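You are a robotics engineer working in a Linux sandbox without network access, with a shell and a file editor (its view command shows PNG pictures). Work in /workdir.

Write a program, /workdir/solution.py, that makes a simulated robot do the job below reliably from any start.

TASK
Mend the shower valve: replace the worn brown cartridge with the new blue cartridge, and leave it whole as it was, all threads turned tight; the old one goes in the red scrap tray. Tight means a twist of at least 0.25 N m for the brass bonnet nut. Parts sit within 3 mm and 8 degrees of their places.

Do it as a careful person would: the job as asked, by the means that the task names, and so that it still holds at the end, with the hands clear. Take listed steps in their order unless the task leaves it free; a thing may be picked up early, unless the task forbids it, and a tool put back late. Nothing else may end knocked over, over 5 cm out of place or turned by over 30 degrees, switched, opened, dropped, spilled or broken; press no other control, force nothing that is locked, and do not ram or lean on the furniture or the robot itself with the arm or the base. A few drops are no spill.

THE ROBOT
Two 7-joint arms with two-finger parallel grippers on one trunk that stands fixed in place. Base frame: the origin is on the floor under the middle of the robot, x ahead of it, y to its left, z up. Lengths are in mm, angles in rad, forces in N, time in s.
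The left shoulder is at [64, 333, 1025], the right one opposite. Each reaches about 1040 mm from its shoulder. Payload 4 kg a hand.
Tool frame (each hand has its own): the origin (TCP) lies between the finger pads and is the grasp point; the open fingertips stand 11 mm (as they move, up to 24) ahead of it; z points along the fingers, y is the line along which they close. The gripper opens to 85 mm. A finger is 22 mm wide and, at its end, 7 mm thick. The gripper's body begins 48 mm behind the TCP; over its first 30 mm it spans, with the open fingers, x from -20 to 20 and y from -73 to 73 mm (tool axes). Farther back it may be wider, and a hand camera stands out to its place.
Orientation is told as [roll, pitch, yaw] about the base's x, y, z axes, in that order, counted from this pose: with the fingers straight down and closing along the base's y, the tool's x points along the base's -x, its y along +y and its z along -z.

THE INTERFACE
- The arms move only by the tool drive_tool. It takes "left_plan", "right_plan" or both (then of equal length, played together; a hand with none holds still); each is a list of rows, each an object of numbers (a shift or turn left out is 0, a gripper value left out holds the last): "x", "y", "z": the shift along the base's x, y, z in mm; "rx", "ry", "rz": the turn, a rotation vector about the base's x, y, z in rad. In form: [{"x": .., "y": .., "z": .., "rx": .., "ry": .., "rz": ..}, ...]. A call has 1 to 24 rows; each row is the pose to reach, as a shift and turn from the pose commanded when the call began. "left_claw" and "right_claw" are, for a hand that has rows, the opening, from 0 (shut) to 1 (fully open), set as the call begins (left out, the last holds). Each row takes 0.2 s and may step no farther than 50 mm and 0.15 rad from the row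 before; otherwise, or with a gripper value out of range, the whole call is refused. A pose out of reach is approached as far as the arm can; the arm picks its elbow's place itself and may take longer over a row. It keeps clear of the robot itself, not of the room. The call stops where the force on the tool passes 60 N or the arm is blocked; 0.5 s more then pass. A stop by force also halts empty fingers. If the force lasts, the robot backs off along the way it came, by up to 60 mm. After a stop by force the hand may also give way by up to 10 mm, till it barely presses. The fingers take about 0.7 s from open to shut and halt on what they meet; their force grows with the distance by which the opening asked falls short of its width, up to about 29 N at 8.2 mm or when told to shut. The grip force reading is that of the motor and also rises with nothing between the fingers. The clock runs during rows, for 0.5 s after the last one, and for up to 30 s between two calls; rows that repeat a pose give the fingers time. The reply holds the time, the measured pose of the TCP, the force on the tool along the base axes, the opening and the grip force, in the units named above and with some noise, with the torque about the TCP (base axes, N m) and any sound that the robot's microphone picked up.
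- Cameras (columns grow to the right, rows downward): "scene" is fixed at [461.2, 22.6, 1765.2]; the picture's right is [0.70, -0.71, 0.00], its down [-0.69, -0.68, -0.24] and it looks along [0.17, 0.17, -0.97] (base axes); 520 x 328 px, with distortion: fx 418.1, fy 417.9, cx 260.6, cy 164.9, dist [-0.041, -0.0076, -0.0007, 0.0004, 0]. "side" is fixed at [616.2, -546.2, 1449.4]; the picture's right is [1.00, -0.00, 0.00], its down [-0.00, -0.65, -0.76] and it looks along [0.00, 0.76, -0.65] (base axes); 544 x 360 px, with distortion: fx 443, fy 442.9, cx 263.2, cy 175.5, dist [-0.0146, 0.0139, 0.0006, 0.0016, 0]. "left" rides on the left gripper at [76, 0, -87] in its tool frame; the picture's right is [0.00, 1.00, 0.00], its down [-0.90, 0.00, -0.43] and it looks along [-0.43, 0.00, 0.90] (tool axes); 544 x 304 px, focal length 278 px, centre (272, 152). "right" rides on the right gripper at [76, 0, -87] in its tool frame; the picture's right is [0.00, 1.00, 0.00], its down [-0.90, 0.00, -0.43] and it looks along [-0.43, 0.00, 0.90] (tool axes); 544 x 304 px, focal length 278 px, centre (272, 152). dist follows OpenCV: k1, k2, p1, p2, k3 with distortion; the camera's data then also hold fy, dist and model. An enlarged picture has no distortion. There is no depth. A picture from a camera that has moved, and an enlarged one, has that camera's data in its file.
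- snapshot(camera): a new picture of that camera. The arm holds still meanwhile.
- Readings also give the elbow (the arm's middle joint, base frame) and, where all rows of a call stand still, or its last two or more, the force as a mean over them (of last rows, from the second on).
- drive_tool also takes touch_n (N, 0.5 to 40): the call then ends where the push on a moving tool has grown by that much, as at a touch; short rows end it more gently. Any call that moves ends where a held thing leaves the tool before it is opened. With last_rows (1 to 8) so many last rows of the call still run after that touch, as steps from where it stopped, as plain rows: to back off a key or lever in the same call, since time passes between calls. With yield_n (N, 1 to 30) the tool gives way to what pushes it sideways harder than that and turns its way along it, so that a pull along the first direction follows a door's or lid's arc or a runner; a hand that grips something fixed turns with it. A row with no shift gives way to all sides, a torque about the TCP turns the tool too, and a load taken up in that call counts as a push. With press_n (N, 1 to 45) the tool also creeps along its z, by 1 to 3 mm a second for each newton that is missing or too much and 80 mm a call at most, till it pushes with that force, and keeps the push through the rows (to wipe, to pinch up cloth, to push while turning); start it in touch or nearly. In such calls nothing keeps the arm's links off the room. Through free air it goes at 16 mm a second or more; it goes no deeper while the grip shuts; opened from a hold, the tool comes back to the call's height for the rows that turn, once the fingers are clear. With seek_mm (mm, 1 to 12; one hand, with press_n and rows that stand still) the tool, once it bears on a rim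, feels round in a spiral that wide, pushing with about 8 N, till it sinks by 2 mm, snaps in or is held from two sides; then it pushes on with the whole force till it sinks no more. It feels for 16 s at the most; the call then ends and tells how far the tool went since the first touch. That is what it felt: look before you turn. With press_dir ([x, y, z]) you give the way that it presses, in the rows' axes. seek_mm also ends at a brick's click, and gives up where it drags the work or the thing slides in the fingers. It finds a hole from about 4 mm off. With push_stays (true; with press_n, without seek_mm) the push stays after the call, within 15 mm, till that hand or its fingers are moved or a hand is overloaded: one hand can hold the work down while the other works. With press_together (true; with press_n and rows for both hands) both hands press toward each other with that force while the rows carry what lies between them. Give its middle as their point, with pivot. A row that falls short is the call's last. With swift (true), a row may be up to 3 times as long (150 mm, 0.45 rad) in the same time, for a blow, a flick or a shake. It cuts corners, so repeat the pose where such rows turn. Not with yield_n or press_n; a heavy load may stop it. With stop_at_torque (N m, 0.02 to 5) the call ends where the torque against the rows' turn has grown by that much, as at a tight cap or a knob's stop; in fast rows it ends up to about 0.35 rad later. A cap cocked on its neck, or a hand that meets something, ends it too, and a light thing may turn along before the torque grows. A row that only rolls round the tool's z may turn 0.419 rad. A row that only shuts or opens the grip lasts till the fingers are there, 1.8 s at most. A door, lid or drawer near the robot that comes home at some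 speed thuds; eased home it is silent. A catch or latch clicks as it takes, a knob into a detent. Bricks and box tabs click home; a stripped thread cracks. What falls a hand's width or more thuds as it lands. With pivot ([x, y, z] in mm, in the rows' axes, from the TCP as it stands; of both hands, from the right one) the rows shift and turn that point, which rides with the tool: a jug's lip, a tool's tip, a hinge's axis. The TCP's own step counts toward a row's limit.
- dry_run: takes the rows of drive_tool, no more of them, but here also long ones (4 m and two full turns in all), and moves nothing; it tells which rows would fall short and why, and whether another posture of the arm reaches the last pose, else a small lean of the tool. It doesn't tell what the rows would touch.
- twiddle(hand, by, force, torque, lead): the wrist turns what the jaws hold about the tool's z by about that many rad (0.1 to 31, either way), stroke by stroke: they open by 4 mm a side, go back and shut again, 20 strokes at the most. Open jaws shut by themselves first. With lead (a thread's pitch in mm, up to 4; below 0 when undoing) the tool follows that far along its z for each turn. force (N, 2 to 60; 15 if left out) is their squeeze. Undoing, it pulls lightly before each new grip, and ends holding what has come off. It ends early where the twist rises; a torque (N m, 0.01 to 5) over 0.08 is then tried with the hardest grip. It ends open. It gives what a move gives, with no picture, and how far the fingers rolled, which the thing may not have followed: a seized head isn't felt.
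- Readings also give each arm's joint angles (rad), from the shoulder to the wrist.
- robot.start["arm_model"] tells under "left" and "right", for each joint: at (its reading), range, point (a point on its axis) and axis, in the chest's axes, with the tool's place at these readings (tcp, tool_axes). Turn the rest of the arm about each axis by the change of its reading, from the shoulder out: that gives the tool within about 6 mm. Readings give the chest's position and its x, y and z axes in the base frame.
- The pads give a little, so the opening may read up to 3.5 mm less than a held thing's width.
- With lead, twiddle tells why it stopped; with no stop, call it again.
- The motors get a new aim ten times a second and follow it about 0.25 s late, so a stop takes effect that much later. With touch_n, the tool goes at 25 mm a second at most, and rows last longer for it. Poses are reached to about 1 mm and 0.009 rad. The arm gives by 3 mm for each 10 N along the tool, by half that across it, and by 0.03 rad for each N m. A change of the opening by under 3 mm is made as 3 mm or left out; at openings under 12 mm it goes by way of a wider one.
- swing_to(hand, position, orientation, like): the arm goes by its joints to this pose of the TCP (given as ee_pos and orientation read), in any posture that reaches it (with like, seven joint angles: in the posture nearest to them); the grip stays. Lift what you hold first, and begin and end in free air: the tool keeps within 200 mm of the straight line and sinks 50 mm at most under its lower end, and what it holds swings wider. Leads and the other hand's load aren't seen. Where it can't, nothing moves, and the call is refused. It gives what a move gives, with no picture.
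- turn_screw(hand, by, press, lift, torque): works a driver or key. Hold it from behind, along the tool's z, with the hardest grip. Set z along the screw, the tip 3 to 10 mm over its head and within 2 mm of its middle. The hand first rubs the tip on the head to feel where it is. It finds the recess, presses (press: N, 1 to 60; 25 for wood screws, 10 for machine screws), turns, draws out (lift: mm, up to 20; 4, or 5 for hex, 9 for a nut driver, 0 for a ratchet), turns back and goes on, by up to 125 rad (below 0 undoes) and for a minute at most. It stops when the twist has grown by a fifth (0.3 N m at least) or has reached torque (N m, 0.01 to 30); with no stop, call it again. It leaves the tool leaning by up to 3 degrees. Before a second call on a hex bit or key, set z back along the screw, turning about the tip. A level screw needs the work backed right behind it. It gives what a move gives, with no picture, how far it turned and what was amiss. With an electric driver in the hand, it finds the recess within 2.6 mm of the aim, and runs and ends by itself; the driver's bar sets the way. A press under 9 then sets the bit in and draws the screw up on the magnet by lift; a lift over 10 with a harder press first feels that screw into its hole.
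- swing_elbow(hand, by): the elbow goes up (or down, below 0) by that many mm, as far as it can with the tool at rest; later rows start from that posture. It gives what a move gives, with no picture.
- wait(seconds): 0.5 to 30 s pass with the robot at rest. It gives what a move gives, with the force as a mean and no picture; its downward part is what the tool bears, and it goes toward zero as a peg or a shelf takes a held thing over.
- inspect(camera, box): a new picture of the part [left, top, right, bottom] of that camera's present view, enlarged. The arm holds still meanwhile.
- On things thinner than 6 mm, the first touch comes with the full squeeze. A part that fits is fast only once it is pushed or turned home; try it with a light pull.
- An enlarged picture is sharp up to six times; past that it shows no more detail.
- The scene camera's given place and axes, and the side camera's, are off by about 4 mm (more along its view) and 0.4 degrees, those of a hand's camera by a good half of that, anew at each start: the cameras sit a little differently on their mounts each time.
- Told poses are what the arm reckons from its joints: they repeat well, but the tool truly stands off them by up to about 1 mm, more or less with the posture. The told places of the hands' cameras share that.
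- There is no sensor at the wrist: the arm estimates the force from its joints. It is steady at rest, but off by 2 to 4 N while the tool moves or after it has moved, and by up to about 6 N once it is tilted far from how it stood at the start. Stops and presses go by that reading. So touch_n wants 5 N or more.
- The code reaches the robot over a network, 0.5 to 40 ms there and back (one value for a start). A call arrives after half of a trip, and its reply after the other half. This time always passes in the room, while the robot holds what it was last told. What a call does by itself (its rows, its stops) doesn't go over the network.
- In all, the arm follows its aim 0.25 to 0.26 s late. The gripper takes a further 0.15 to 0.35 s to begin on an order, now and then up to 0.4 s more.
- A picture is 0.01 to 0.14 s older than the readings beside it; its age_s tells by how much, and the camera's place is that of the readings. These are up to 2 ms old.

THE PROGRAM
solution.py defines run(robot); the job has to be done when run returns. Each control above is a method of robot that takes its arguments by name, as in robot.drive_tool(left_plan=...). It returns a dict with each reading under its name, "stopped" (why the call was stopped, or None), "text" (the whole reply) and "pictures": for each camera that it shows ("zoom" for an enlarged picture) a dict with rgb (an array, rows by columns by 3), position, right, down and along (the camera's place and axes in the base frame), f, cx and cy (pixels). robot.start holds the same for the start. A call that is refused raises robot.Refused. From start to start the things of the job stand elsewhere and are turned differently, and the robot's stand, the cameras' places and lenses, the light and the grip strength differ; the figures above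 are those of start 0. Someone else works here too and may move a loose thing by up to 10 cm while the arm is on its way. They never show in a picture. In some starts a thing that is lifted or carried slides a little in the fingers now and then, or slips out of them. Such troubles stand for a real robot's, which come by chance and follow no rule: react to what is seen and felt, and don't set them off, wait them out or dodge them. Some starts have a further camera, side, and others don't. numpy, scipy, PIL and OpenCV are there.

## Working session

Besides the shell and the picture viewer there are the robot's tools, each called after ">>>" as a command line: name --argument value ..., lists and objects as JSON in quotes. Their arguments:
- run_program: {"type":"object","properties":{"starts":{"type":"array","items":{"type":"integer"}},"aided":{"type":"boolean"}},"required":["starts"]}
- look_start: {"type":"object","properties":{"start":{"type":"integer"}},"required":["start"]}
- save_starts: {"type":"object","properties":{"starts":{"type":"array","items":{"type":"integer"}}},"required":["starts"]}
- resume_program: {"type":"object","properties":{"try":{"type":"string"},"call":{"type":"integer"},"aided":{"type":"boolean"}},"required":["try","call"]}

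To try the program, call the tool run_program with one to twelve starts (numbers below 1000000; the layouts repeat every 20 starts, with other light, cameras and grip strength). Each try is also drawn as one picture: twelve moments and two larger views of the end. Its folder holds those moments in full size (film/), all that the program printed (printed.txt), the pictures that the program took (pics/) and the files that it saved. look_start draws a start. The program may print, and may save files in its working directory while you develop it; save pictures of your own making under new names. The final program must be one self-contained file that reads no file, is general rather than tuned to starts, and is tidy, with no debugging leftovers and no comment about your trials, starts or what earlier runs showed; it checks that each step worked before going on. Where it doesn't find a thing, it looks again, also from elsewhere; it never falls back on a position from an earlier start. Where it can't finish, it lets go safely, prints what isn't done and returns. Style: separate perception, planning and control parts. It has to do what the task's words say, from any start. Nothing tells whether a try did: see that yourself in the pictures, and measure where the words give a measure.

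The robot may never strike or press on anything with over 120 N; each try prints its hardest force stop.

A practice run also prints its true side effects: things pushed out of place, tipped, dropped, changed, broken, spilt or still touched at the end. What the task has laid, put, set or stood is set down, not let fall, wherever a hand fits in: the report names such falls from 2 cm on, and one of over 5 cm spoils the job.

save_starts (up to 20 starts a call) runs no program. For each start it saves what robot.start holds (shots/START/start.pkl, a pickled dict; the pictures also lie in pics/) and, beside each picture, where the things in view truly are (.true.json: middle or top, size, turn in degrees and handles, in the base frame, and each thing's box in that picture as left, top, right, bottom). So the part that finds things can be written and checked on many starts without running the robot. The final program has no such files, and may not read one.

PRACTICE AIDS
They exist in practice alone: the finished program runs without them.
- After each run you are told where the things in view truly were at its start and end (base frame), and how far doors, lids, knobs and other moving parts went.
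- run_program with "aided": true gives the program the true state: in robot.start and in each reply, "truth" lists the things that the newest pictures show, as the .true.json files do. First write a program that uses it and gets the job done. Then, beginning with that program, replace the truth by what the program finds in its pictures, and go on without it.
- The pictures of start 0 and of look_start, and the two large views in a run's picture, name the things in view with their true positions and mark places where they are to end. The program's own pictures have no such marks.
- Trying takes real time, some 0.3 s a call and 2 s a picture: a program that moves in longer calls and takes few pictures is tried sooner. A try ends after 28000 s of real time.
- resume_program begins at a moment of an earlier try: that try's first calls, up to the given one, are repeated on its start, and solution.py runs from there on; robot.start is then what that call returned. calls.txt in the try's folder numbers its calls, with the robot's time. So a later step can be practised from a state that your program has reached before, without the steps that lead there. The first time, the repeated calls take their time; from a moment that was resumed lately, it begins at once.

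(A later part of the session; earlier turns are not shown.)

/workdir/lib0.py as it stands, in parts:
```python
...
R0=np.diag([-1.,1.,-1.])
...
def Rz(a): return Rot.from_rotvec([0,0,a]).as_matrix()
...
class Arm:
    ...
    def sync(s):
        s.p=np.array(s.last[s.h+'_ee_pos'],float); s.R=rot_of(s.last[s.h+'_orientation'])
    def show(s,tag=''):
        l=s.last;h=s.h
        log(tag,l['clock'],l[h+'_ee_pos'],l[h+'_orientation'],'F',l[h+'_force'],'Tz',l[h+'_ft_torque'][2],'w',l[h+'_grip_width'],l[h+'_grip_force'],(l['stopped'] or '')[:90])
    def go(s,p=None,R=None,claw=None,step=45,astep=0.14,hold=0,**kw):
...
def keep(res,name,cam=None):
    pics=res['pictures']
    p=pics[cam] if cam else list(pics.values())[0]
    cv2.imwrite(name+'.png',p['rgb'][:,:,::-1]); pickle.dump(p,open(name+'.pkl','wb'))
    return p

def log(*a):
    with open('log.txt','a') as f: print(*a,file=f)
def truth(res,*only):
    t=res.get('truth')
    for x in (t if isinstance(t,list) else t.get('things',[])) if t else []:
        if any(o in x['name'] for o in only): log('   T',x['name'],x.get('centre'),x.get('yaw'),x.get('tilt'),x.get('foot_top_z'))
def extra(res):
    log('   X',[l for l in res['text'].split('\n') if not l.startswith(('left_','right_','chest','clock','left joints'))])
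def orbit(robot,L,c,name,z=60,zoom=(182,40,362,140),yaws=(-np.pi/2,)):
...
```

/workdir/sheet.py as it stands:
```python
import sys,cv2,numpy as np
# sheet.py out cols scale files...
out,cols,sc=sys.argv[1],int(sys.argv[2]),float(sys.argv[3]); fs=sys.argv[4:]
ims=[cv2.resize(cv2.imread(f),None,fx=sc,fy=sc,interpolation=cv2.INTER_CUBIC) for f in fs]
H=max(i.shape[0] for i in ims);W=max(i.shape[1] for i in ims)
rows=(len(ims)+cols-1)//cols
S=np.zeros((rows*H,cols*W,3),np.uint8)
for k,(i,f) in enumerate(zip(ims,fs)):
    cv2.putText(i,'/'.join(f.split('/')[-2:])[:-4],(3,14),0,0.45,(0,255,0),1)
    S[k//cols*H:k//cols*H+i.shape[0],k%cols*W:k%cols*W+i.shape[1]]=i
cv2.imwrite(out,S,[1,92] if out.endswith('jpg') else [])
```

View /workdir/tmp/s.jpg

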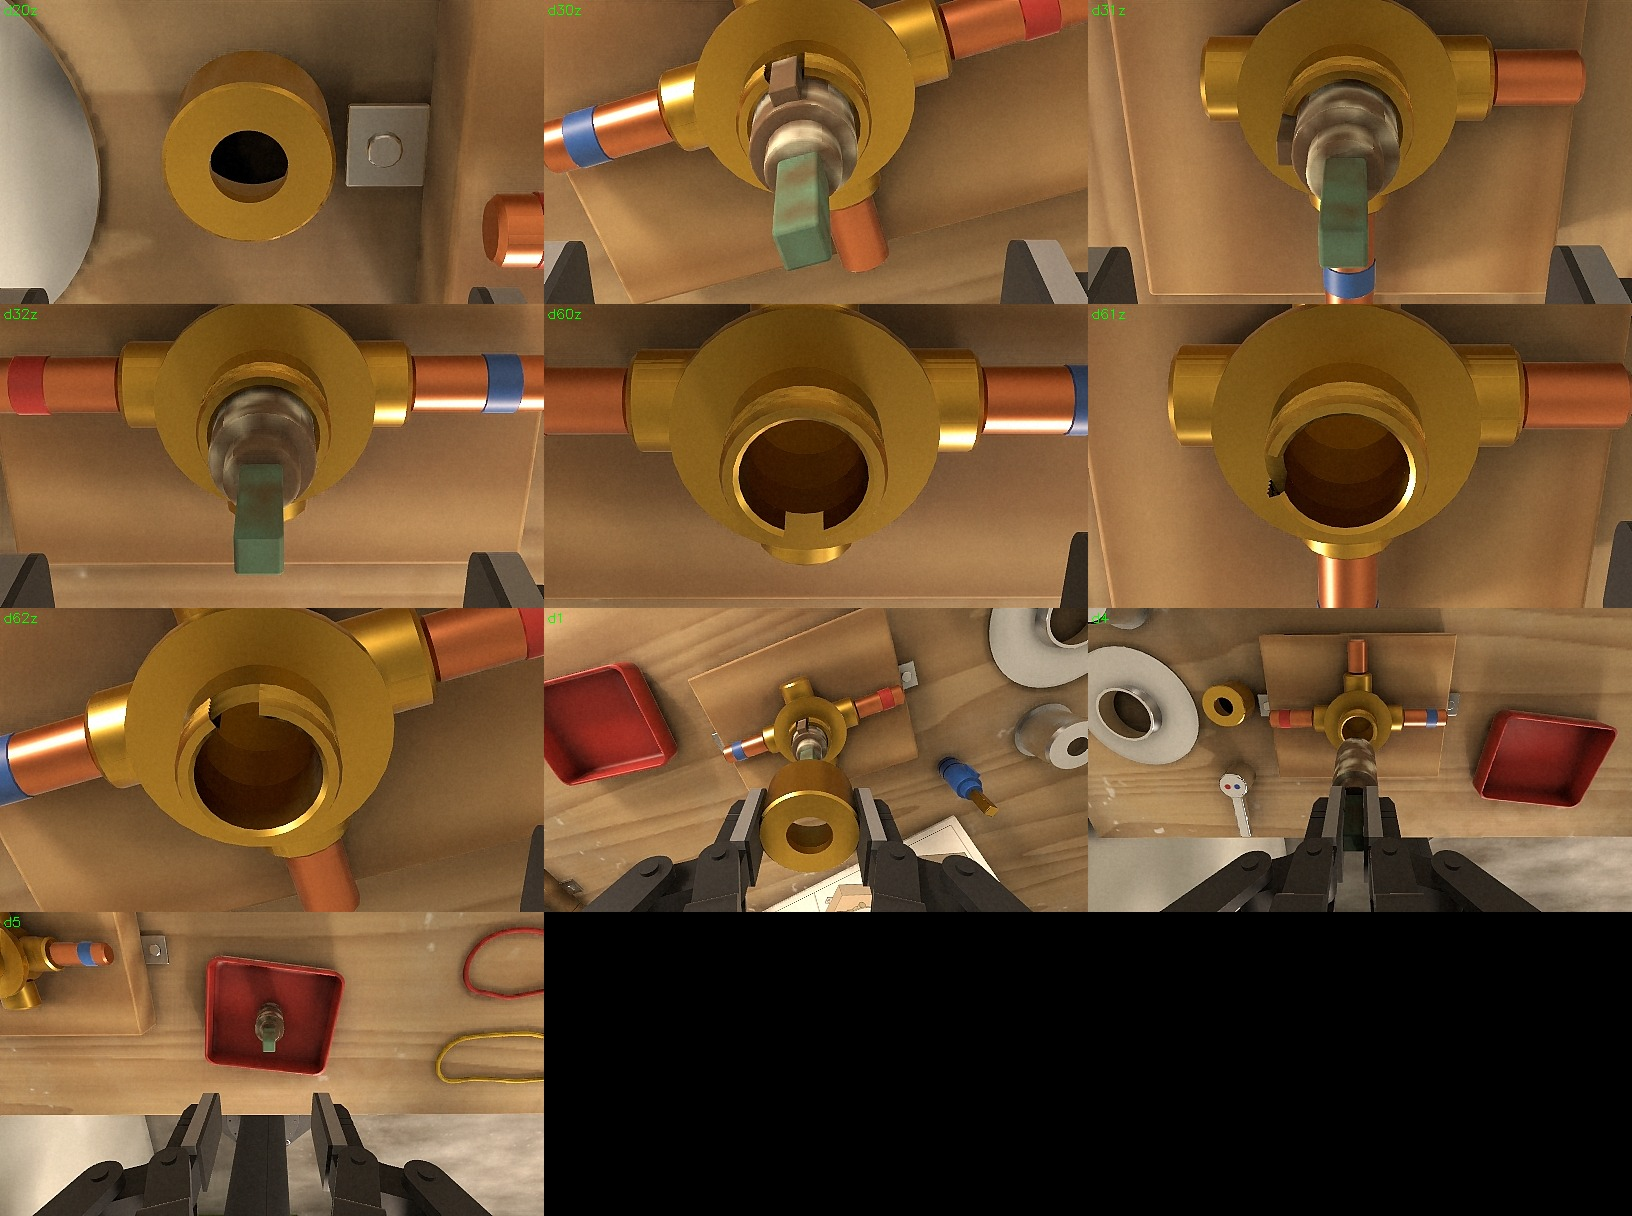

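```bash
cd /workdir; cat >> lib0.py <<'EOF'
def fine(L,p,R=None,n=3):
    p=np.array(p,float); L.go(p,R)
    for i in range(n):
        e=p-np.array(L.last[L.h+'_ee_pos'])
        if np.abs(e[:2]).max()<0.3: break
        L.go(L.p+e*[1,1,0])
    log('   fine',i,np.round(p-np.array(L.last[L.h+'_ee_pos']),1))
EOF
cat lib0.py > solution.py; cat >> solution.py <<'EOF'
def run(robot):
    L=Arm(robot,'left'); L.last=robot.wait(seconds=0.5); L.sync()
    Y=Rz(-np.pi)@R0; d=np.radians
    L.go([645,160,930]); L.go([740,281,900],Rz(-0.6)@R0)
    orbit(robot,L,[758,281,790],'e0',z=75,yaws=(d(-43),d(-88),d(-133),d(-223)))
    L.go(claw=0.4); fine(L,[758.2,281,822]); L.go(claw=0,hold=3); L.show('grip new')
    L.go([758.2,281,860]); L.go([700,220,930],Y); fine(L,[645,160,930]);r=robot.snapshot(camera='left');keep(r,'e1'); truth(r,'blue')
    keep(robot.inspect(camera='left',box=[192,100,352,210]),'e1z')
    fine(L,[645,160,916]);L.show()
    for i in range(17):
        r=L.go(L.p-[0,0,3],step=1.5,hold=1); L.show('dn'); 
        if len(r['text'].split('\n'))>20: extra(r)
        if r['left_force'][2]>32: break
    r=robot.snapshot(camera='left');keep(r,'e2'); truth(r,'blue')
    L.go(L.p+[0,0,8]);L.go(claw=0.5,hold=2);L.go([645,160,930]);r=orbit(robot,L,[645,160,840],'e3',z=70,yaws=(-np.pi,)); truth(r,'blue')
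    L.go([650,293,930],claw=0.8); fine(L,[650,293,769]); L.go(claw=0,hold=3); L.show('grip nut'); L.go([650,293,930]); fine(L,[645,160,920])
    r=robot.snapshot(camera='left');keep(r,'e4'); truth(r,'nut')
    fine(L,[645,160,865]); L.go([645,160,845],touch_n=6); L.show('nut on')
    r=robot.snapshot(camera='left');keep(r,'e5'); truth(r,'nut')
    for i in range(3):
        r=L.last=robot.twiddle(hand='left',by=[6.28,31,6][i],lead=1.5,force=30,torque=0.4); L.show('tw'); extra(r)
        r2=robot.snapshot(camera='left');keep(r2,f'e6{i}'); truth(r2,'nut')
        if r['stopped']: break
EOF
```

```text
(no output)
```

>>> resume_program --try "runs/006_start0" --call 150 --aided true

```text
start 0: the program ran to its end; ended at 495 s after 74 calls; force stops 0; side effects: none; picture: runs/007_start0/film.png
truly, at the start (base frame, mm): new blue cartridge middle [757.0, 282.0, 783.0], turned -133.0 degrees; chrome sleeve middle [645.0, 160.0, 833.0], turned -90.0 degrees; round trim plate middle [645.0, 160.0, 824.0], turned -90.0 degrees; lever handle middle [615.0, 160.0, 872.0], turned -90.0 degrees; shower scrap top [584.0, -41.0, 744.0], turned -97.0 degrees; red scrap tray middle [584.0, -41.0, 754.0], turned -97.0 degrees
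truly, at the end (base frame, mm): new blue cartridge middle [643.0, 160.0, 838.0], turned -94.0 degrees; chrome sleeve middle [749.0, 380.0, 763.0], turned -90.0 degrees; round trim plate middle [640.0, 401.0, 750.0], turned -90.0 degrees; lever handle middle [531.0, 302.0, 755.0], turned -90.0 degrees; brass bonnet nut middle [645.0, 160.0, 833.0], turned -94.0 degrees; worn brown cartridge middle [583.0, -41.0, 787.0], turned -90.0 degrees; shower scrap top [584.0, -41.0, 744.0], turned -97.0 degrees; red scrap tray middle [584.0, -41.0, 754.0], turned -97.0 degrees; valve leaflet middle [973.0, 99.0, 873.0], turned -75.0 degrees
```

```bash
cd /workdir/runs/007*; cat log.txt | cut -c1-600; python3 ../../sheet.py ../../tmp/s.jpg 3 1 e*z.png e2.png e5.png e6*.png; tail -1 calls.txt
```

```text
   fine 2 [ 0.5  0.9 -0.7]
grip new 333.3 [757.6, 280.1, 822.6] [-0.002, 0.007, 2.389] F [0.6, 1.1, 2.4] Tz -0.14 w 8.8 28.7 
   fine 0 [-0.1 -0.2 -0.8]
   T new blue cartridge [644.0, 162.0, 892.0] -90.0 0 [848.0, 935.0]
   fine 2 [-0.1 -0.3  0.1]
 339.6 [645.1, 160.3, 915.9] [0.0, 0.002, 3.14] F [-0.5, 0.5, 1.1] Tz -0.18 w 8.8 28.3 
dn 340.7 [645.3, 160.3, 913.4] [0.0, 0.002, 3.14] F [-0.2, 0.9, 1.6] Tz 0.01 w 8.8 28.8 
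dn 341.8 [645.6, 160.2, 910.3] [0.0, 0.002, 3.14] F [0.6, 0.4, 2.0] Tz 0.13 w 8.8 28.7 
dn 342.9 [645.1, 159.5, 908.1] [0.004, 0.0, 3.14] F [-1.0, 0.1, 3.3] Tz 0.04 w 8.8 28.3 
dn 344.1 [645.0, 159.4, 904.5] [0.002, 0.0, 3.14] F [-0.8, 0.2, 1.9] Tz -0.06 w 8.8 28.2 
dn 345.1 [645.3, 159.0, 901.7] [0.0, 0.002, 3.14] F [0.0, -0.4, 2.7] Tz -0.1 w 8.8 29.3 
dn 346.2 [644.9, 159.5, 899.1] [0.004, 0.003, 3.14] F [1.0, -1.1, 2.3] Tz -0.04 w 8.8 28.7 
dn 347.4 [645.1, 159.4, 899.1] [0.002, 0.0, 3.14] F [-1.6, -0.6, 7.2] Tz -0.05 w 8.8 28.7 
dn 348.4 [645.1, 159.4, 899.1] [0.002, 0.002, 3.14] F [-1.9, 0.4, 11.3] Tz -0.04 w 8.8 28.4 
dn 349.6 [645.1, 159.4, 899.1] [0.002, 0.002, 3.14] F [-2.9, 0.6, 15.5] Tz -0.05 w 8.8 29.0 
dn 350.7 [645.2, 159.3, 896.3] [0.004, 0.005, 3.139] F [-1.9, 0.1, 15.7] Tz -0.05 w 8.8 28.7 
dn 351.8 [645.3, 159.4, 893.9] [0.005, 0.004, 3.138] F [-2.9, -0.5, 17.3] Tz 0.1 w 8.8 28.5 
dn 352.9 [645.0, 159.2, 892.8] [0.004, 0.005, 3.139] F [-3.6, -0.6, 19.9] Tz 0.14 w 8.8 28.5 
dn 354.0 [645.1, 159.3, 891.6] [0.004, 0.005, 3.139] F [-5.0, -0.5, 22.1] Tz 0.14 w 8.8 28.7 
dn 355.1 [645.0, 159.2, 888.3] [0.004, 0.005, 3.139] F [-4.4, 1.5, 22.8] Tz 0.08 w 8.8 28.7 
dn 356.2 [645.4, 159.3, 885.6] [0.004, 0.005, 3.139] F [-4.7, 1.1, 23.1] Tz 0.07 w 8.8 29.0 
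dn 357.3 [645.1, 158.8, 882.8] [0.004, 0.005, 3.139] F [-4.6, 1.2, 22.5] Tz 0.13 w 8.8 28.9 
dn 358.4 [645.2, 159.1, 879.4] [0.004, 0.005, 3.139] F [-4.2, 1.3, 23.1] Tz 0.04 w 8.8 28.9 
   T new blue cartridge [644.0, 160.0, 840.0] -90.0 1 [797.0, 883.0]
   T new blue cartridge [644.0, 160.0, 840.0] -90.0 1 [797.0, 883.0]
   fine 2 [-0.6 -1.  -4.8]
grip nut 369.2 [649.2, 288.2, 775.1] [0.012, 0.01, 3.138] F [2.6, -0.8, 10.9] Tz -0.05 w 40.5 28.9 
   fine 1 [ 0.2  0.1 -0.1]
   T brass bonnet nut [646.0, 161.0, 899.0] -90.0 1 [885.0, 914.0]
   fine 1 [-0.2  0.  -0.3]
nut on 375.0 [645.6, 160.0, 865.1] [0.0, 0.003, 3.14] F [-0.6, 0.5, 3.0] Tz -0.08 w 40.5 28.9 stopped in row 1 (left hand): the force on the tool changed by as much as was asked; the c
   T brass bonnet nut [647.0, 161.0, 844.0] -90.0 1 [830.0, 859.0]
tw 398.1 [645.0, 159.1, 863.4] [-0.007, -0.005, -0.007] F [0.0, 1.0, 2.0] Tz -0.12 w 61.2 0.0 
   X ['fingers rolled: 6.283', 'strokes: 3']
   T brass bonnet nut [645.0, 160.0, 837.0] -91.0 0 [823.0, 851.0]
tw 461.3 [644.8, 159.5, 862.2] [-0.01, -0.004, -0.358] F [-0.2, -0.2, 2.0] Tz -0.06 w 60.9 0.0 
   X ['fingers rolled: 12.915', 'strokes: 5']
   T brass bonnet nut [645.0, 160.0, 834.0] -111.0 0 [820.0, 848.0]
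tw 495.0 [644.6, 159.3, 861.9] [-0.003, 0.004, -0.073] F [1.3, 0.7, 1.9] Tz -0.14 w 60.9 0.1 
   X ['fingers rolled: 6.004', 'strokes: 3']
   T brass bonnet nut [645.0, 160.0, 833.0] -94.0 0 [819.0, 847.0]
224 495.0 s snapshot
```

View /workdir/tmp/s.jpg

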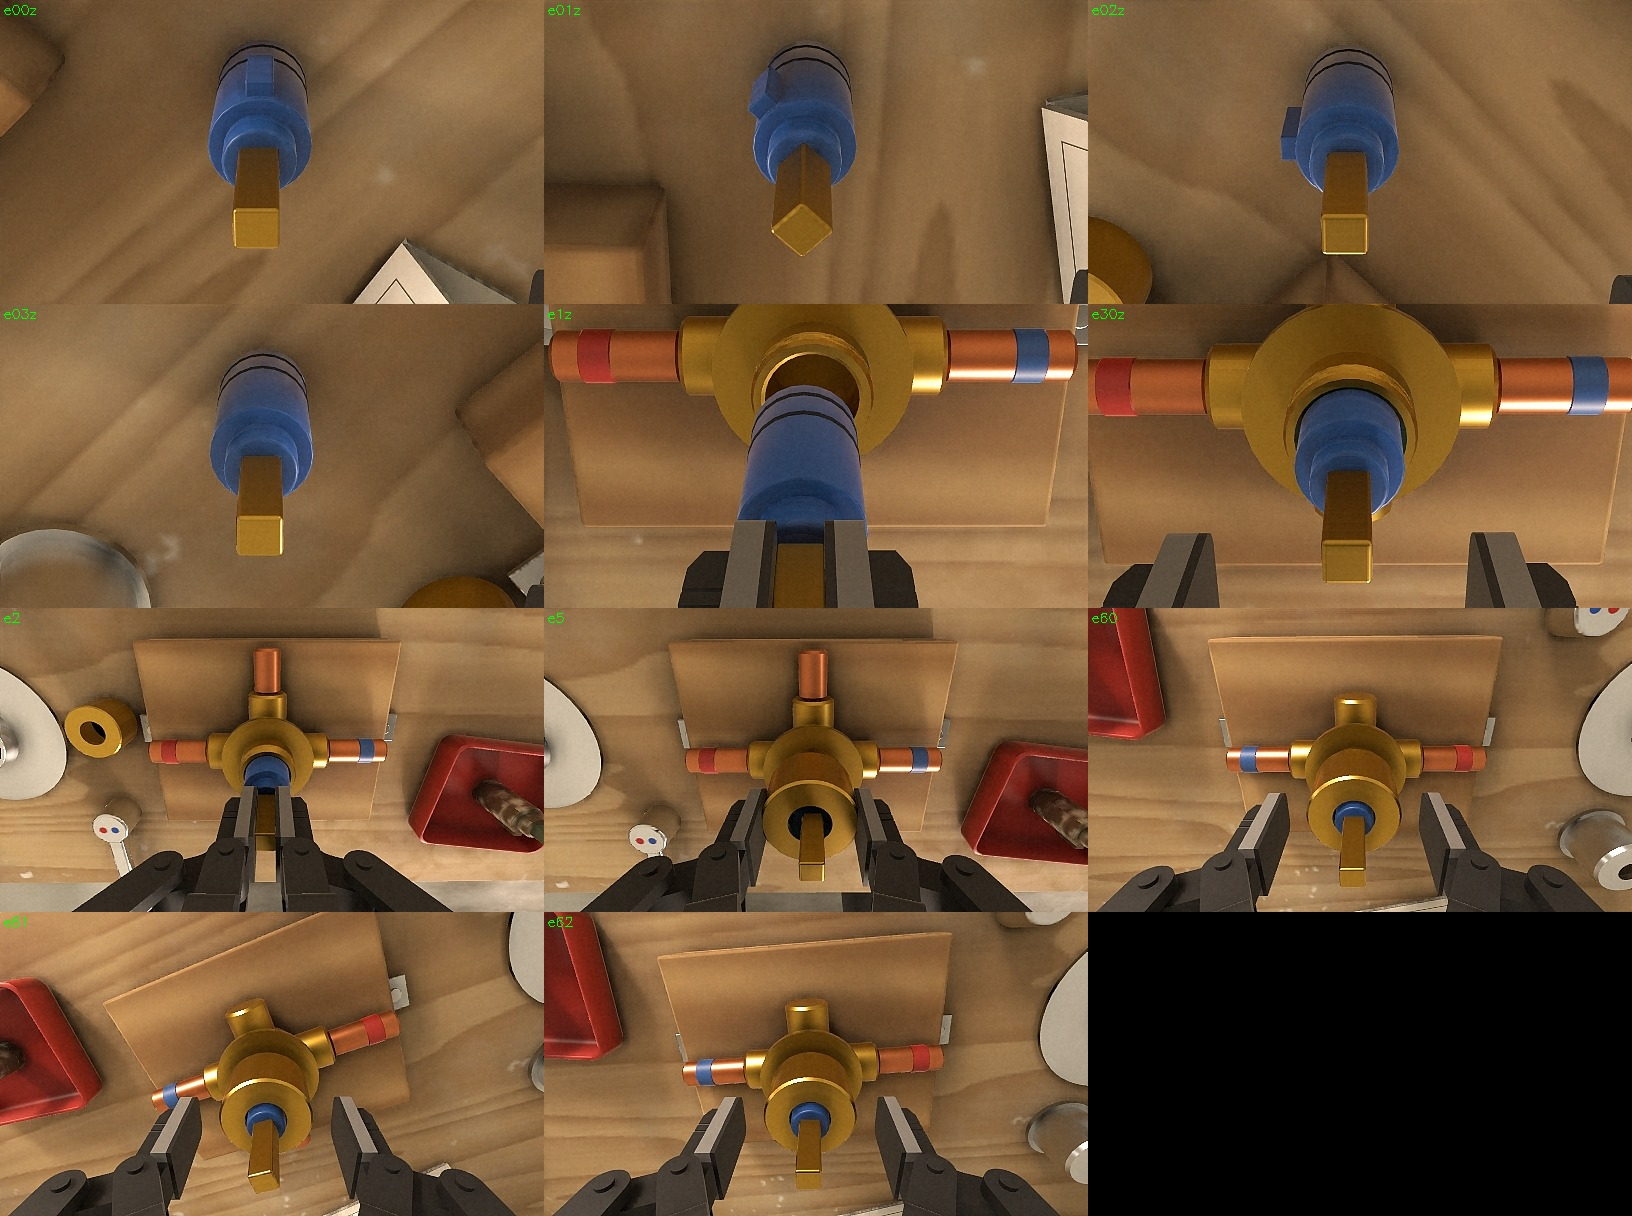

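```bash
cd /workdir; cat lib0.py > solution.py; cat >> solution.py <<'EOF'
def run(robot):
    L=Arm(robot,'left'); L.last=robot.wait(seconds=0.5); L.sync()
    Y=Rz(-np.pi)@R0; d=np.radians
    L.go([645,160,848],R0@np.eye(3) if False else Rz(-0.1)@R0)
    L.go(None,Rz(-1.6)@R0);L.go(None,Y)
    for i in range(3):
        r=L.last=robot.twiddle(hand='left',by=6,lead=1.5,force=30,torque=0.4); L.show('tw'); extra(r); log(r['stopped'])
        r2=robot.snapshot(camera='left');keep(r2,f'f0{i}'); truth(r2,'nut','blue')
        if r['stopped']: break
    L.sync(); L.go([645,160,930]); log(L.last['left_joint angles']); 
    Y=Rz(-np.pi/2)@R0
    L.go([749,380,930],Y,claw=0.9); fine(L,[749,380,786]); L.go(claw=0,hold=3); L.show('grip sleeve'); L.go([749,380,950]); fine(L,[645,160,940])
    r=robot.snapshot(camera='left');keep(r,'f1'); truth(r,'sleeve')
    fine(L,[645,160,900]); L.go([645,160,845],touch_n=6); L.show('sleeve on'); L.go(claw=0.9,hold=2); L.go([645,160,930])
    r=robot.snapshot(camera='left');keep(r,'f2'); truth(r,'sleeve')
    L.go([640,401,930],claw=1); fine(L,[640,401,769]); L.go(claw=0,hold=3); L.show('grip plate'); L.go([640,401,930]); fine(L,[645,160,920])
    r=robot.snapshot(camera='left');keep(r,'f3'); truth(r,'plate')
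    fine(L,[645,160,890]); L.go([645,160,835],touch_n=6); L.show('plate on'); L.go(claw=1,hold=2); L.go([645,160,930])
    r=robot.snapshot(camera='left');keep(r,'f4'); truth(r,'plate')
    Y=Rz(-np.pi)@R0
    L.go([560.5,302,930],Y,claw=0.65); fine(L,[560.5,302,765]); L.go(claw=0,hold=3); L.show('grip handle'); L.go([560,302,930]); fine(L,[645,160,920],Rz(-np.pi-0.03)@R0)
    r=robot.snapshot(camera='left');keep(r,'f5'); truth(r,'handle')
    fine(L,[645,160,910]); L.go([645,160,872],touch_n=6); L.show('handle on'); L.go(claw=0.7,hold=2); L.go([645,160,930])
    r=robot.snapshot(camera='left');keep(r,'f6'); truth(r,'handle','blue','nut')
EOF
```

```text
(no output)
```

>>> resume_program --try "runs/007_start0" --call 224 --aided true

```text
start 0: the program ran to its end; ended at 596 s after 60 calls; force stops 0; side effects: none; picture: runs/008_start0/film.png
truly, at the start (base frame, mm): new blue cartridge middle [757.0, 282.0, 783.0], turned -133.0 degrees; chrome sleeve middle [645.0, 160.0, 833.0], turned -90.0 degrees; round trim plate middle [645.0, 160.0, 824.0], turned -90.0 degrees; lever handle middle [615.0, 160.0, 872.0], turned -90.0 degrees; shower scrap top [584.0, -41.0, 744.0], turned -97.0 degrees; red scrap tray middle [584.0, -41.0, 754.0], turned -97.0 degrees
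truly, at the end (base frame, mm): new blue cartridge middle [643.0, 160.0, 837.0], turned -94.0 degrees; chrome sleeve middle [645.0, 160.0, 833.0], turned -90.0 degrees; round trim plate middle [640.0, 401.0, 750.0], turned -90.0 degrees; lever handle middle [531.0, 302.0, 755.0], turned -90.0 degrees; brass bonnet nut middle [645.0, 160.0, 833.0], turned -100.0 degrees; worn brown cartridge middle [583.0, -41.0, 787.0], turned -90.0 degrees; shower scrap top [584.0, -41.0, 744.0], turned -97.0 degrees; red scrap tray middle [584.0, -41.0, 754.0], turned -97.0 degrees; valve leaflet middle [973.0, 99.0, 873.0], turned -75.0 degrees
```

```bash
cd /workdir/runs/008*; cat log.txt | cut -c1-600; python3 ../../sheet.py ../../tmp/s.jpg 3 1 f[1-6].png; tail -1 calls.txt
```

```text
tw 528.9 [622.7, 192.5, 826.2] [0.003, -0.002, 2.105] F [0.1, -0.1, 1.2] Tz -0.02 w 0.0 22.7 the grip shut on nothing
   X ['fingers rolled: 0.175', 'strokes: 1', 'stopped: the grip shut on nothing']
the grip shut on nothing
   T new blue cartridge [643.0, 160.0, 838.0] -94.0 0 [795.0, 881.0]
   T brass bonnet nut [645.0, 160.0, 833.0] -94.0 0 [819.0, 847.0]
[-0.131, 1.126, -1.34, 0.974, 1.075, 1.644, 0.229]
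   fine 2 [0.2 0.6 0.4]
grip sleeve 541.3 [748.5, 379.4, 785.4] [0.002, 0.0, -1.571] F [-0.6, 0.7, 2.3] Tz -0.04 w 47.9 29.1 
   fine 2 [ 0.2 -0.1  0.5]
   T chrome sleeve [645.0, 161.0, 917.0] -90.0 0 [894.0, 940.0]
   fine 2 [-0.4 -0.3 -0.2]
sleeve on 553.9 [645.0, 160.2, 855.6] [0.002, -0.002, -1.571] F [0.5, -0.3, 2.6] Tz -0.01 w 47.9 29.0 stopped in row 2 (left hand): the force on the tool changed by as much as was asked; the c
   T chrome sleeve [645.0, 161.0, 833.0] -90.0 0 [810.0, 856.0]
   fine 2 [  -2.5   58.5 -135.5]
grip plate 565.5 [642.5, 342.6, 904.8] [0.019, 0.024, -1.676] F [-0.5, 1.2, 2.2] Tz -0.17 w 0.0 21.0 
   fine 2 [0.  0.  0.4]
   T round trim plate [640.0, 401.0, 750.0] -90.0 0 [740.0, 760.0]
   fine 2 [  0.1  -1.  -14.6]
plate on 573.3 [645.5, 160.7, 904.8] [0.019, 0.019, -1.703] F [-1.9, 1.5, 4.8] Tz -0.06 w 0.0 20.3 stopped in row 1 (left hand): the force on the tool changed by as much as was asked; the c
   T round trim plate [640.0, 401.0, 750.0] -90.0 0 [740.0, 760.0]
   fine 2 [  1.5  17.  -96.4]
grip handle 587.1 [559.0, 285.1, 861.5] [-0.025, 0.019, -3.07] F [0.7, 0.3, 1.3] Tz -0.14 w 0.0 23.7 
   fine 1 [-0.3  0.1 -0.2]
   T lever handle [531.0, 302.0, 755.0] -90.0 0 [740.0, 770.0]
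   fine 0 [-0.2 -0.2  0.7]
handle on 593.8 [645.4, 160.7, 905.1] [0.0, 0.003, 3.11] F [0.6, 0.3, 3.1] Tz 0.01 w 0.0 23.4 stopped in row 1 (left hand): the force on the tool changed by as much as was asked; the c
   T new blue cartridge [643.0, 160.0, 837.0] -94.0 1 [794.0, 881.0]
   T lever handle [531.0, 302.0, 755.0] -90.0 0 [740.0, 770.0]
   T brass bonnet nut [645.0, 160.0, 833.0] -100.0 0 [819.0, 847.0]
284 596.4 s snapshot
```

View /workdir/tmp/s.jpg

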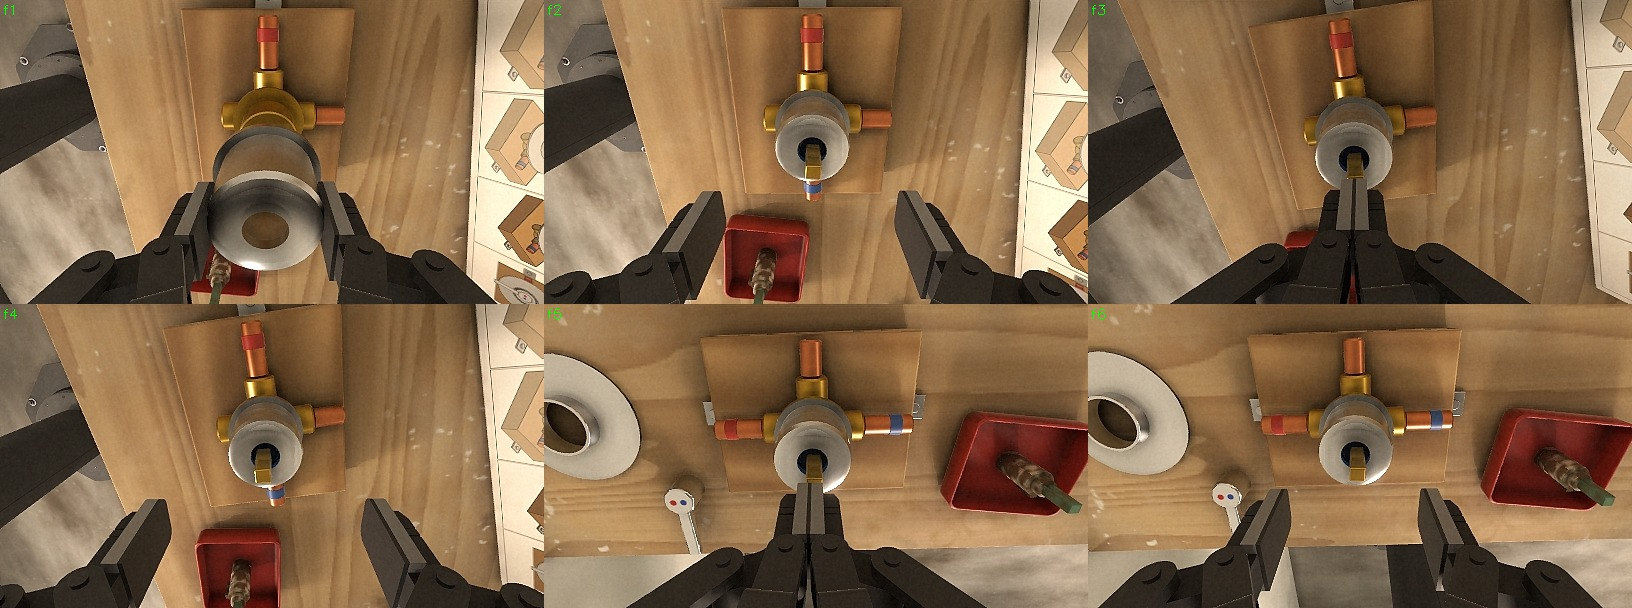

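```bash
cd /workdir; python3 -c "
import cv2
im=cv2.imread('runs/008_start0/film.png');print(im.shape)
cv2.imwrite('tmp/s.jpg',cv2.resize(im,None,fx=0.7,fy=0.7,interpolation=cv2.INTER_AREA))"; sed -n 220,235p runs/008_start0/calls.txt
```

```text
(1000, 1280, 3)
220 398.1 s snapshot
221 461.3 s twiddle
222 461.3 s snapshot
223 495.0 s twiddle
224 495.0 s snapshot
225 496.0 s wait
226 496.7 s drive_tool
227 499.0 s drive_tool
228 499.7 s drive_tool
229 528.9 s twiddle
230 528.9 s snapshot
231 530.8 s drive_tool
232 535.2 s drive_tool
233 537.3 s drive_tool
234 538.0 s drive_tool
235 538.7 s drive_tool
```

View /workdir/tmp/s.jpg

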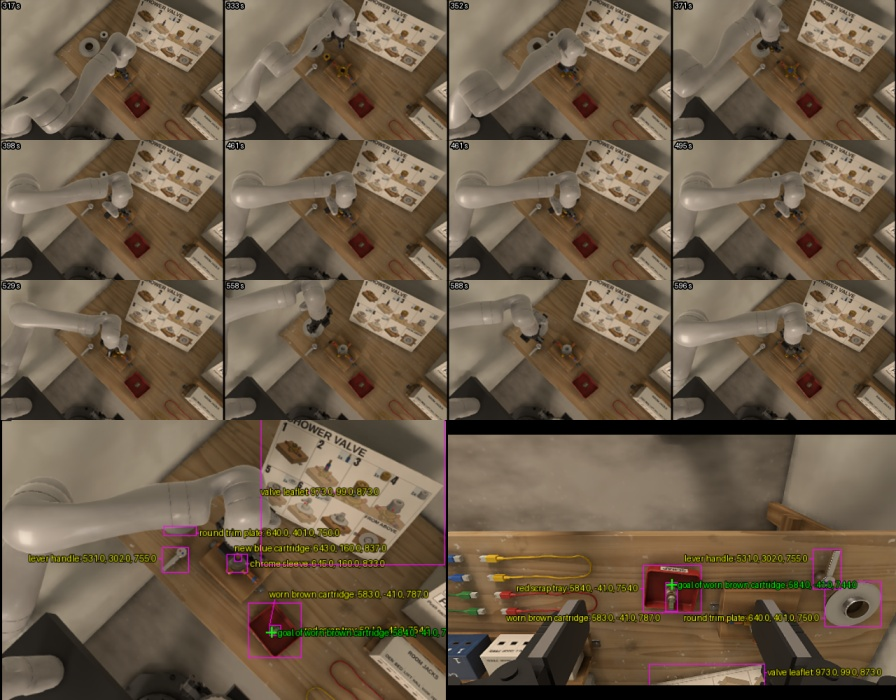

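```bash
cd /workdir; cat lib0.py > solution.py; cat >> solution.py <<'EOF'
def turn(L,a,**kw):
    n=int(np.ceil(abs(a)/1.5))
    for i in range(n):
        r=L.go(None,Rz(a/n)@L.R,**kw)
        if r['stopped']: break
    return r
def q(L): log('  q',L.last['left_joint angles'],L.last['left_elbow'],L.last["left joints allow a turn about the tool's z of"] if "left joints allow a turn about the tool's z of" in L.last else '')
def run(robot):
    L=Arm(robot,'left'); L.last=robot.wait(seconds=0.5); L.sync(); q(L)
    L.go([645,160,900],Rz(-0.073)@R0); q(L)
    turn(L,np.pi); q(L)
    L.last=robot.swing_elbow(hand='left',by=200); L.show('elbow'); q(L); extra(L.last)
    turn(L,np.pi/2); q(L)
    L.go(claw=0.6); fine(L,[645,160,850])
    for k in range(3):
        L.go(claw=0,hold=3); L.show('grip')
        for i in range(16):
            r=L.go(None,Rz(-0.2)@L.R,astep=0.1,hold=2); log(L.last['left_orientation'][2],L.last['left_ft_torque'],L.last['left_force'],r['stopped'])
            if r['left_ft_torque'][2]>0.35 and k<2: 
                truth(robot.snapshot(camera='left'),'nut','blue')
            if r['left_ft_torque'][2]>1.5: break
        r=robot.snapshot(camera='left'); truth(r,'nut','blue'); q(L)
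        if L.last['left_ft_torque'][2]>0.6: break
        L.go(claw=0.6,hold=1); turn(L,0.2*(i+1))
EOF
```

```text
(no output)
```

>>> resume_program --try "runs/007_start0" --call 224 --aided true

```text
start 0: the program ran to its end; ended at 612 s after 83 calls; force stops 0; side effects: none; picture: runs/009_start0/film.png
truly, at the start (base frame, mm): new blue cartridge middle [757.0, 282.0, 783.0], turned -133.0 degrees; chrome sleeve middle [645.0, 160.0, 833.0], turned -90.0 degrees; round trim plate middle [645.0, 160.0, 824.0], turned -90.0 degrees; lever handle middle [615.0, 160.0, 872.0], turned -90.0 degrees; shower scrap top [584.0, -41.0, 744.0], turned -97.0 degrees; red scrap tray middle [584.0, -41.0, 754.0], turned -97.0 degrees
truly, at the end (base frame, mm): new blue cartridge middle [643.0, 160.0, 837.0], turned -94.0 degrees; chrome sleeve middle [749.0, 380.0, 763.0], turned -90.0 degrees; round trim plate middle [640.0, 401.0, 750.0], turned -90.0 degrees; lever handle middle [531.0, 302.0, 755.0], turned -90.0 degrees; brass bonnet nut middle [645.0, 160.0, 832.0], turned 68.0 degrees; worn brown cartridge middle [583.0, -41.0, 787.0], turned -90.0 degrees; shower scrap top [584.0, -41.0, 744.0], turned -97.0 degrees; red scrap tray middle [584.0, -41.0, 754.0], turned -97.0 degrees; valve leaflet middle [973.0, 99.0, 873.0], turned -75.0 degrees
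```

```bash
cd /workdir/runs/009*; cat log.txt | cut -c1-300;  tail -1 calls.txt
```

```text
  q [0.0, 0.967, -0.661, 1.094, 0.559, 1.251, 2.604] [404.1, 337.1, 1267.1] 
  q [0.002, 0.929, -0.677, 1.04, 0.538, 1.333, 2.627] [394.0, 336.0, 1279.9] [0.524, -6.283]
  q [0.297, 0.831, 0.031, 1.061, -0.019, 1.248, -0.197] [359.0, 244.0, 1308.0] [3.665, -3.316]
elbow 503.9 [645.8, 159.8, 900.1] [-0.006, 0.005, 3.066] F [-0.6, 0.2, 1.7] Tz -0.06 w 60.9 0.1 
  q [0.298, 0.829, 0.031, 1.061, -0.017, 1.246, -0.197] [358.1, 244.0, 1308.9] 
   X ['left hand out of reach, approached as far as the arm can: row 1']
  q [0.454, 0.845, 0.386, 1.072, -0.3, 1.276, -1.6] [346.9, 196.2, 1302.1] [5.236, -1.745]
   fine 2 [0.4 1.2 0.4]
grip 513.2 [644.6, 158.9, 849.5] [-0.004, 0.0, -1.644] F [-0.6, 1.4, 1.9] Tz -0.02 w 40.5 28.7 
-1.845 [0.13, 0.35, -0.06] [0.8, 0.2, 0.6] None
-2.046 [-0.11, 0.4, -0.1] [-0.1, -0.8, 1.7] None
-2.246 [-0.34, -0.4, -0.03] [-1.1, 0.9, 2.6] None
-2.447 [0.22, 0.23, -0.04] [0.8, -1.5, 1.1] None
-2.646 [0.1, 0.2, -0.04] [-2.2, -1.5, 2.6] None
-2.847 [-0.02, 0.02, 0.09] [0.0, -0.6, 0.7] None
-3.047 [-0.23, -0.19, -0.03] [-0.2, 0.2, -2.1] None
3.039 [0.22, 0.11, -0.04] [1.0, -0.4, -1.3] None
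2.837 [-0.42, 0.2, 0.02] [0.3, 0.3, 1.2] None
2.634 [-0.4, 0.02, -0.08] [0.6, 0.3, -0.1] None
2.437 [0.08, 0.34, -0.01] [0.2, -0.1, 2.6] None
2.234 [-0.02, 0.17, -0.14] [-0.8, 0.1, 2.1] None
2.037 [-0.05, -0.24, 0.0] [-0.2, -0.8, 0.1] None
1.84 [-0.11, -0.54, -0.05] [-1.7, 0.6, 2.2] None
1.637 [0.12, 0.4, -0.16] [0.1, 0.2, 0.5] None
1.443 [-0.24, -0.31, 0.07] [-0.8, -0.7, 1.0] None
   T new blue cartridge [643.0, 160.0, 837.0] -94.0 0 [794.0, 880.0]
   T brass bonnet nut [645.0, 160.0, 832.0] 83.0 0 [818.0, 846.0]
  q [0.113, 0.918, -0.379, 1.119, 0.328, 1.161, 1.213] [390.9, 298.1, 1282.0] [2.094, -4.887]
grip 548.8 [644.8, 159.1, 849.5] [-0.003, 0.002, -1.648] F [1.8, 0.3, 2.7] Tz -0.19 w 40.8 28.5 
-1.831 [-0.22, -0.4, 0.49] [-1.6, -1.2, 1.9] None
   T new blue cartridge [643.0, 160.0, 837.0] -94.0 0 [794.0, 880.0]
   T brass bonnet nut [645.0, 160.0, 832.0] 76.0 0 [818.0, 846.0]
-2.035 [0.19, 0.22, 0.36] [2.9, -0.4, 1.6] None
   T new blue cartridge [643.0, 160.0, 837.0] -94.0 0 [794.0, 880.0]
   T brass bonnet nut [645.0, 160.0, 832.0] 74.0 0 [818.0, 846.0]
-2.237 [0.01, 0.28, 0.18] [0.4, 0.4, 2.9] None
-2.433 [-0.2, 0.0, 0.4] [-0.6, -1.3, 2.4] None
   T new blue cartridge [643.0, 160.0, 837.0] -94.0 0 [794.0, 880.0]
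   T brass bonnet nut [645.0, 160.0, 832.0] 73.0 0 [818.0, 846.0]
-2.637 [0.11, 0.2, 0.31] [1.1, -0.2, 2.7] None
-2.843 [-0.19, -0.22, -0.28] [0.9, 0.0, 0.9] None
-3.033 [-0.18, -0.1, 0.51] [1.8, -0.4, 1.6] None
   T new blue cartridge [643.0, 160.0, 837.0] -94.0 0 [794.0, 880.0]
   T brass bonnet nut [645.0, 160.0, 832.0] 72.0 0 [818.0, 846.0]
3.044 [-0.18, -0.19, 0.2] [-0.1, -2.2, 1.6] None
2.841 [0.01, 0.09, 0.07] [1.1, -2.3, 3.1] None
2.648 [0.13, -0.15, 0.2] [-0.7, -1.0, 2.6] None
2.444 [-0.14, 0.02, 0.06] [-0.3, 0.0, 1.5] None
2.256 [0.03, -0.32, 0.32] [-0.6, -1.0, 1.7] None
2.047 [-0.3, 0.32, 0.05] [0.3, 1.1, 2.6] None
1.841 [-0.15, 0.55, -0.06] [2.2, -2.9, 1.9] None
1.647 [-0.1, 0.46, 0.22] [-1.0, 2.9, 2.4] None
1.44 [-0.02, 0.37, -0.04] [-0.1, -2.1, 3.8] None
   T new blue cartridge [643.0, 160.0, 837.0] -94.0 0 [794.0, 880.0]
   T brass bonnet nut [645.0, 160.0, 832.0] 71.0 0 [818.0, 846.0]
  q [0.108, 0.918, -0.382, 1.119, 0.326, 1.159, 1.22] [391.0, 300.1, 1282.1] [2.094, -4.887]
grip 581.4 [644.8, 159.1, 850.1] [-0.004, -0.002, -1.646] F [-0.9, -0.8, 3.1] Tz -0.09 w 42.0 28.2 
-1.845 [-0.08, 0.05, -0.02] [1.0, 0.9, 1.6] None
-2.033 [-0.27, -0.29, 0.28] [0.0, -0.2, 0.8] None
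-2.239 [-0.2, -0.2, 0.02] [1.0, 0.3, 1.2] None
-2.438 [0.1, -0.01, 0.34] [1.0, 0.7, 2.7] None
-2.637 [0.18, 0.28, 0.27] [0.1, -1.2, 3.1] None
-2.84 [-0.01, 0.12, 0.0] [0.6, 0.0, 1.6] None
-3.035 [-0.17, -0.04, 0.46] [2.0, -1.1, 0.3] None
3.046 [-0.09, 0.1, 0.24] [0.4, -0.7, 1.7] None
2.835 [-0.08, 0.02, 0.05] [-0.6, -1.0, 2.2] None
2.648 [-0.09, -0.07, 0.26] [0.7, -1.3, 1.5] None
2.443 [0.13, 0.21, 0.04] [1.4, 0.0, 1.7] None
2.239 [0.12, -0.34, -0.04] [-0.6, 0.6, 2.4] None
2.046 [-0.04, -0.06, 0.38] [0.9, -0.6, 1.9] None
1.839 [0.05, -0.21, -0.07] [-0.3, -0.7, 1.9] None
1.651 [-0.14, -0.02, 0.41] [0.4, -1.7, 1.7] None
1.445 [-0.23, -0.29, 0.11] [-1.2, 2.6, 0.9] None
   T new blue cartridge [643.0, 160.0, 837.0] -94.0 0 [794.0, 880.0]
   T brass bonnet nut [645.0, 160.0, 832.0] 68.0 0 [818.0, 846.0]
  q [0.112, 0.916, -0.377, 1.121, 0.328, 1.159, 1.213] [390.9, 299.1, 1283.0] [2.094, -4.887]
307 612.0 s drive_tool
```

```bash
cd /workdir; cat >> lib0.py <<'EOF'
def turn(L,a,**kw):
    n=int(np.ceil(abs(a)/1.5))
    for i in range(n):
        r=L.go(None,Rz(a/n)@L.R,**kw)
        if r['stopped']: break
    return r
def q(L): log('  q',L.last['left_joint angles'],L.last['left_elbow'],L.last.get("left joints allow a turn about the tool's z of"))
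EOF
cat lib0.py > solution.py; cat >> solution.py <<'EOF'
def run(robot):
    L=Arm(robot,'left'); L.last=robot.wait(seconds=0.5); L.sync(); q(L)
    L.go([645,160,900],Rz(-0.073)@R0)
    turn(L,1.5*np.pi)
    L.go(claw=0.6); fine(L,[645,160,850])
    for tq in (0.3,0.3,0.45,0.6,0.9,1.5,3):
        r=L.last=robot.twiddle(hand='left',by=6,lead=1.5,force=30,torque=tq); L.show('tw %s'%tq); extra(r); q(L); log({k:v for k,v in r.items() if not k.startswith(('left','right','chest','text','truth','pict'))})
        truth(robot.snapshot(camera='left'),'nut','blue')
    L.sync()
    r=L.last=robot.twiddle(hand='left',by=-1,lead=-1.5,force=30); L.show('undo'); extra(r); truth(robot.snapshot(camera='left'),'nut','blue')
    r=L.last=robot.twiddle(hand='left',by=-1,lead=-1.5,force=60); L.show('undo'); extra(r); truth(robot.snapshot(camera='left'),'nut','blue')
EOF
```

```text
(no output)
```

>>> resume_program --try "runs/007_start0" --call 224 --aided true

```text
start 0: the program ran to its end; ended at 723 s after 26 calls; force stops 0; side effects: none; picture: runs/010_start0/film.png
truly, at the start (base frame, mm): new blue cartridge middle [757.0, 282.0, 783.0], turned -133.0 degrees; chrome sleeve middle [645.0, 160.0, 833.0], turned -90.0 degrees; round trim plate middle [645.0, 160.0, 824.0], turned -90.0 degrees; lever handle middle [615.0, 160.0, 872.0], turned -90.0 degrees; shower scrap top [584.0, -41.0, 744.0], turned -97.0 degrees; red scrap tray middle [584.0, -41.0, 754.0], turned -97.0 degrees
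truly, at the end (base frame, mm): new blue cartridge middle [643.0, 160.0, 837.0], turned -94.0 degrees; chrome sleeve middle [749.0, 380.0, 763.0], turned -90.0 degrees; round trim plate middle [640.0, 401.0, 750.0], turned -90.0 degrees; lever handle middle [531.0, 302.0, 755.0], turned -90.0 degrees; brass bonnet nut middle [645.0, 160.0, 832.0], turned 69.0 degrees; worn brown cartridge middle [583.0, -41.0, 787.0], turned -90.0 degrees; shower scrap top [584.0, -41.0, 744.0], turned -97.0 degrees; red scrap tray middle [584.0, -41.0, 754.0], turned -97.0 degrees; valve leaflet middle [973.0, 99.0, 873.0], turned -75.0 degrees
```

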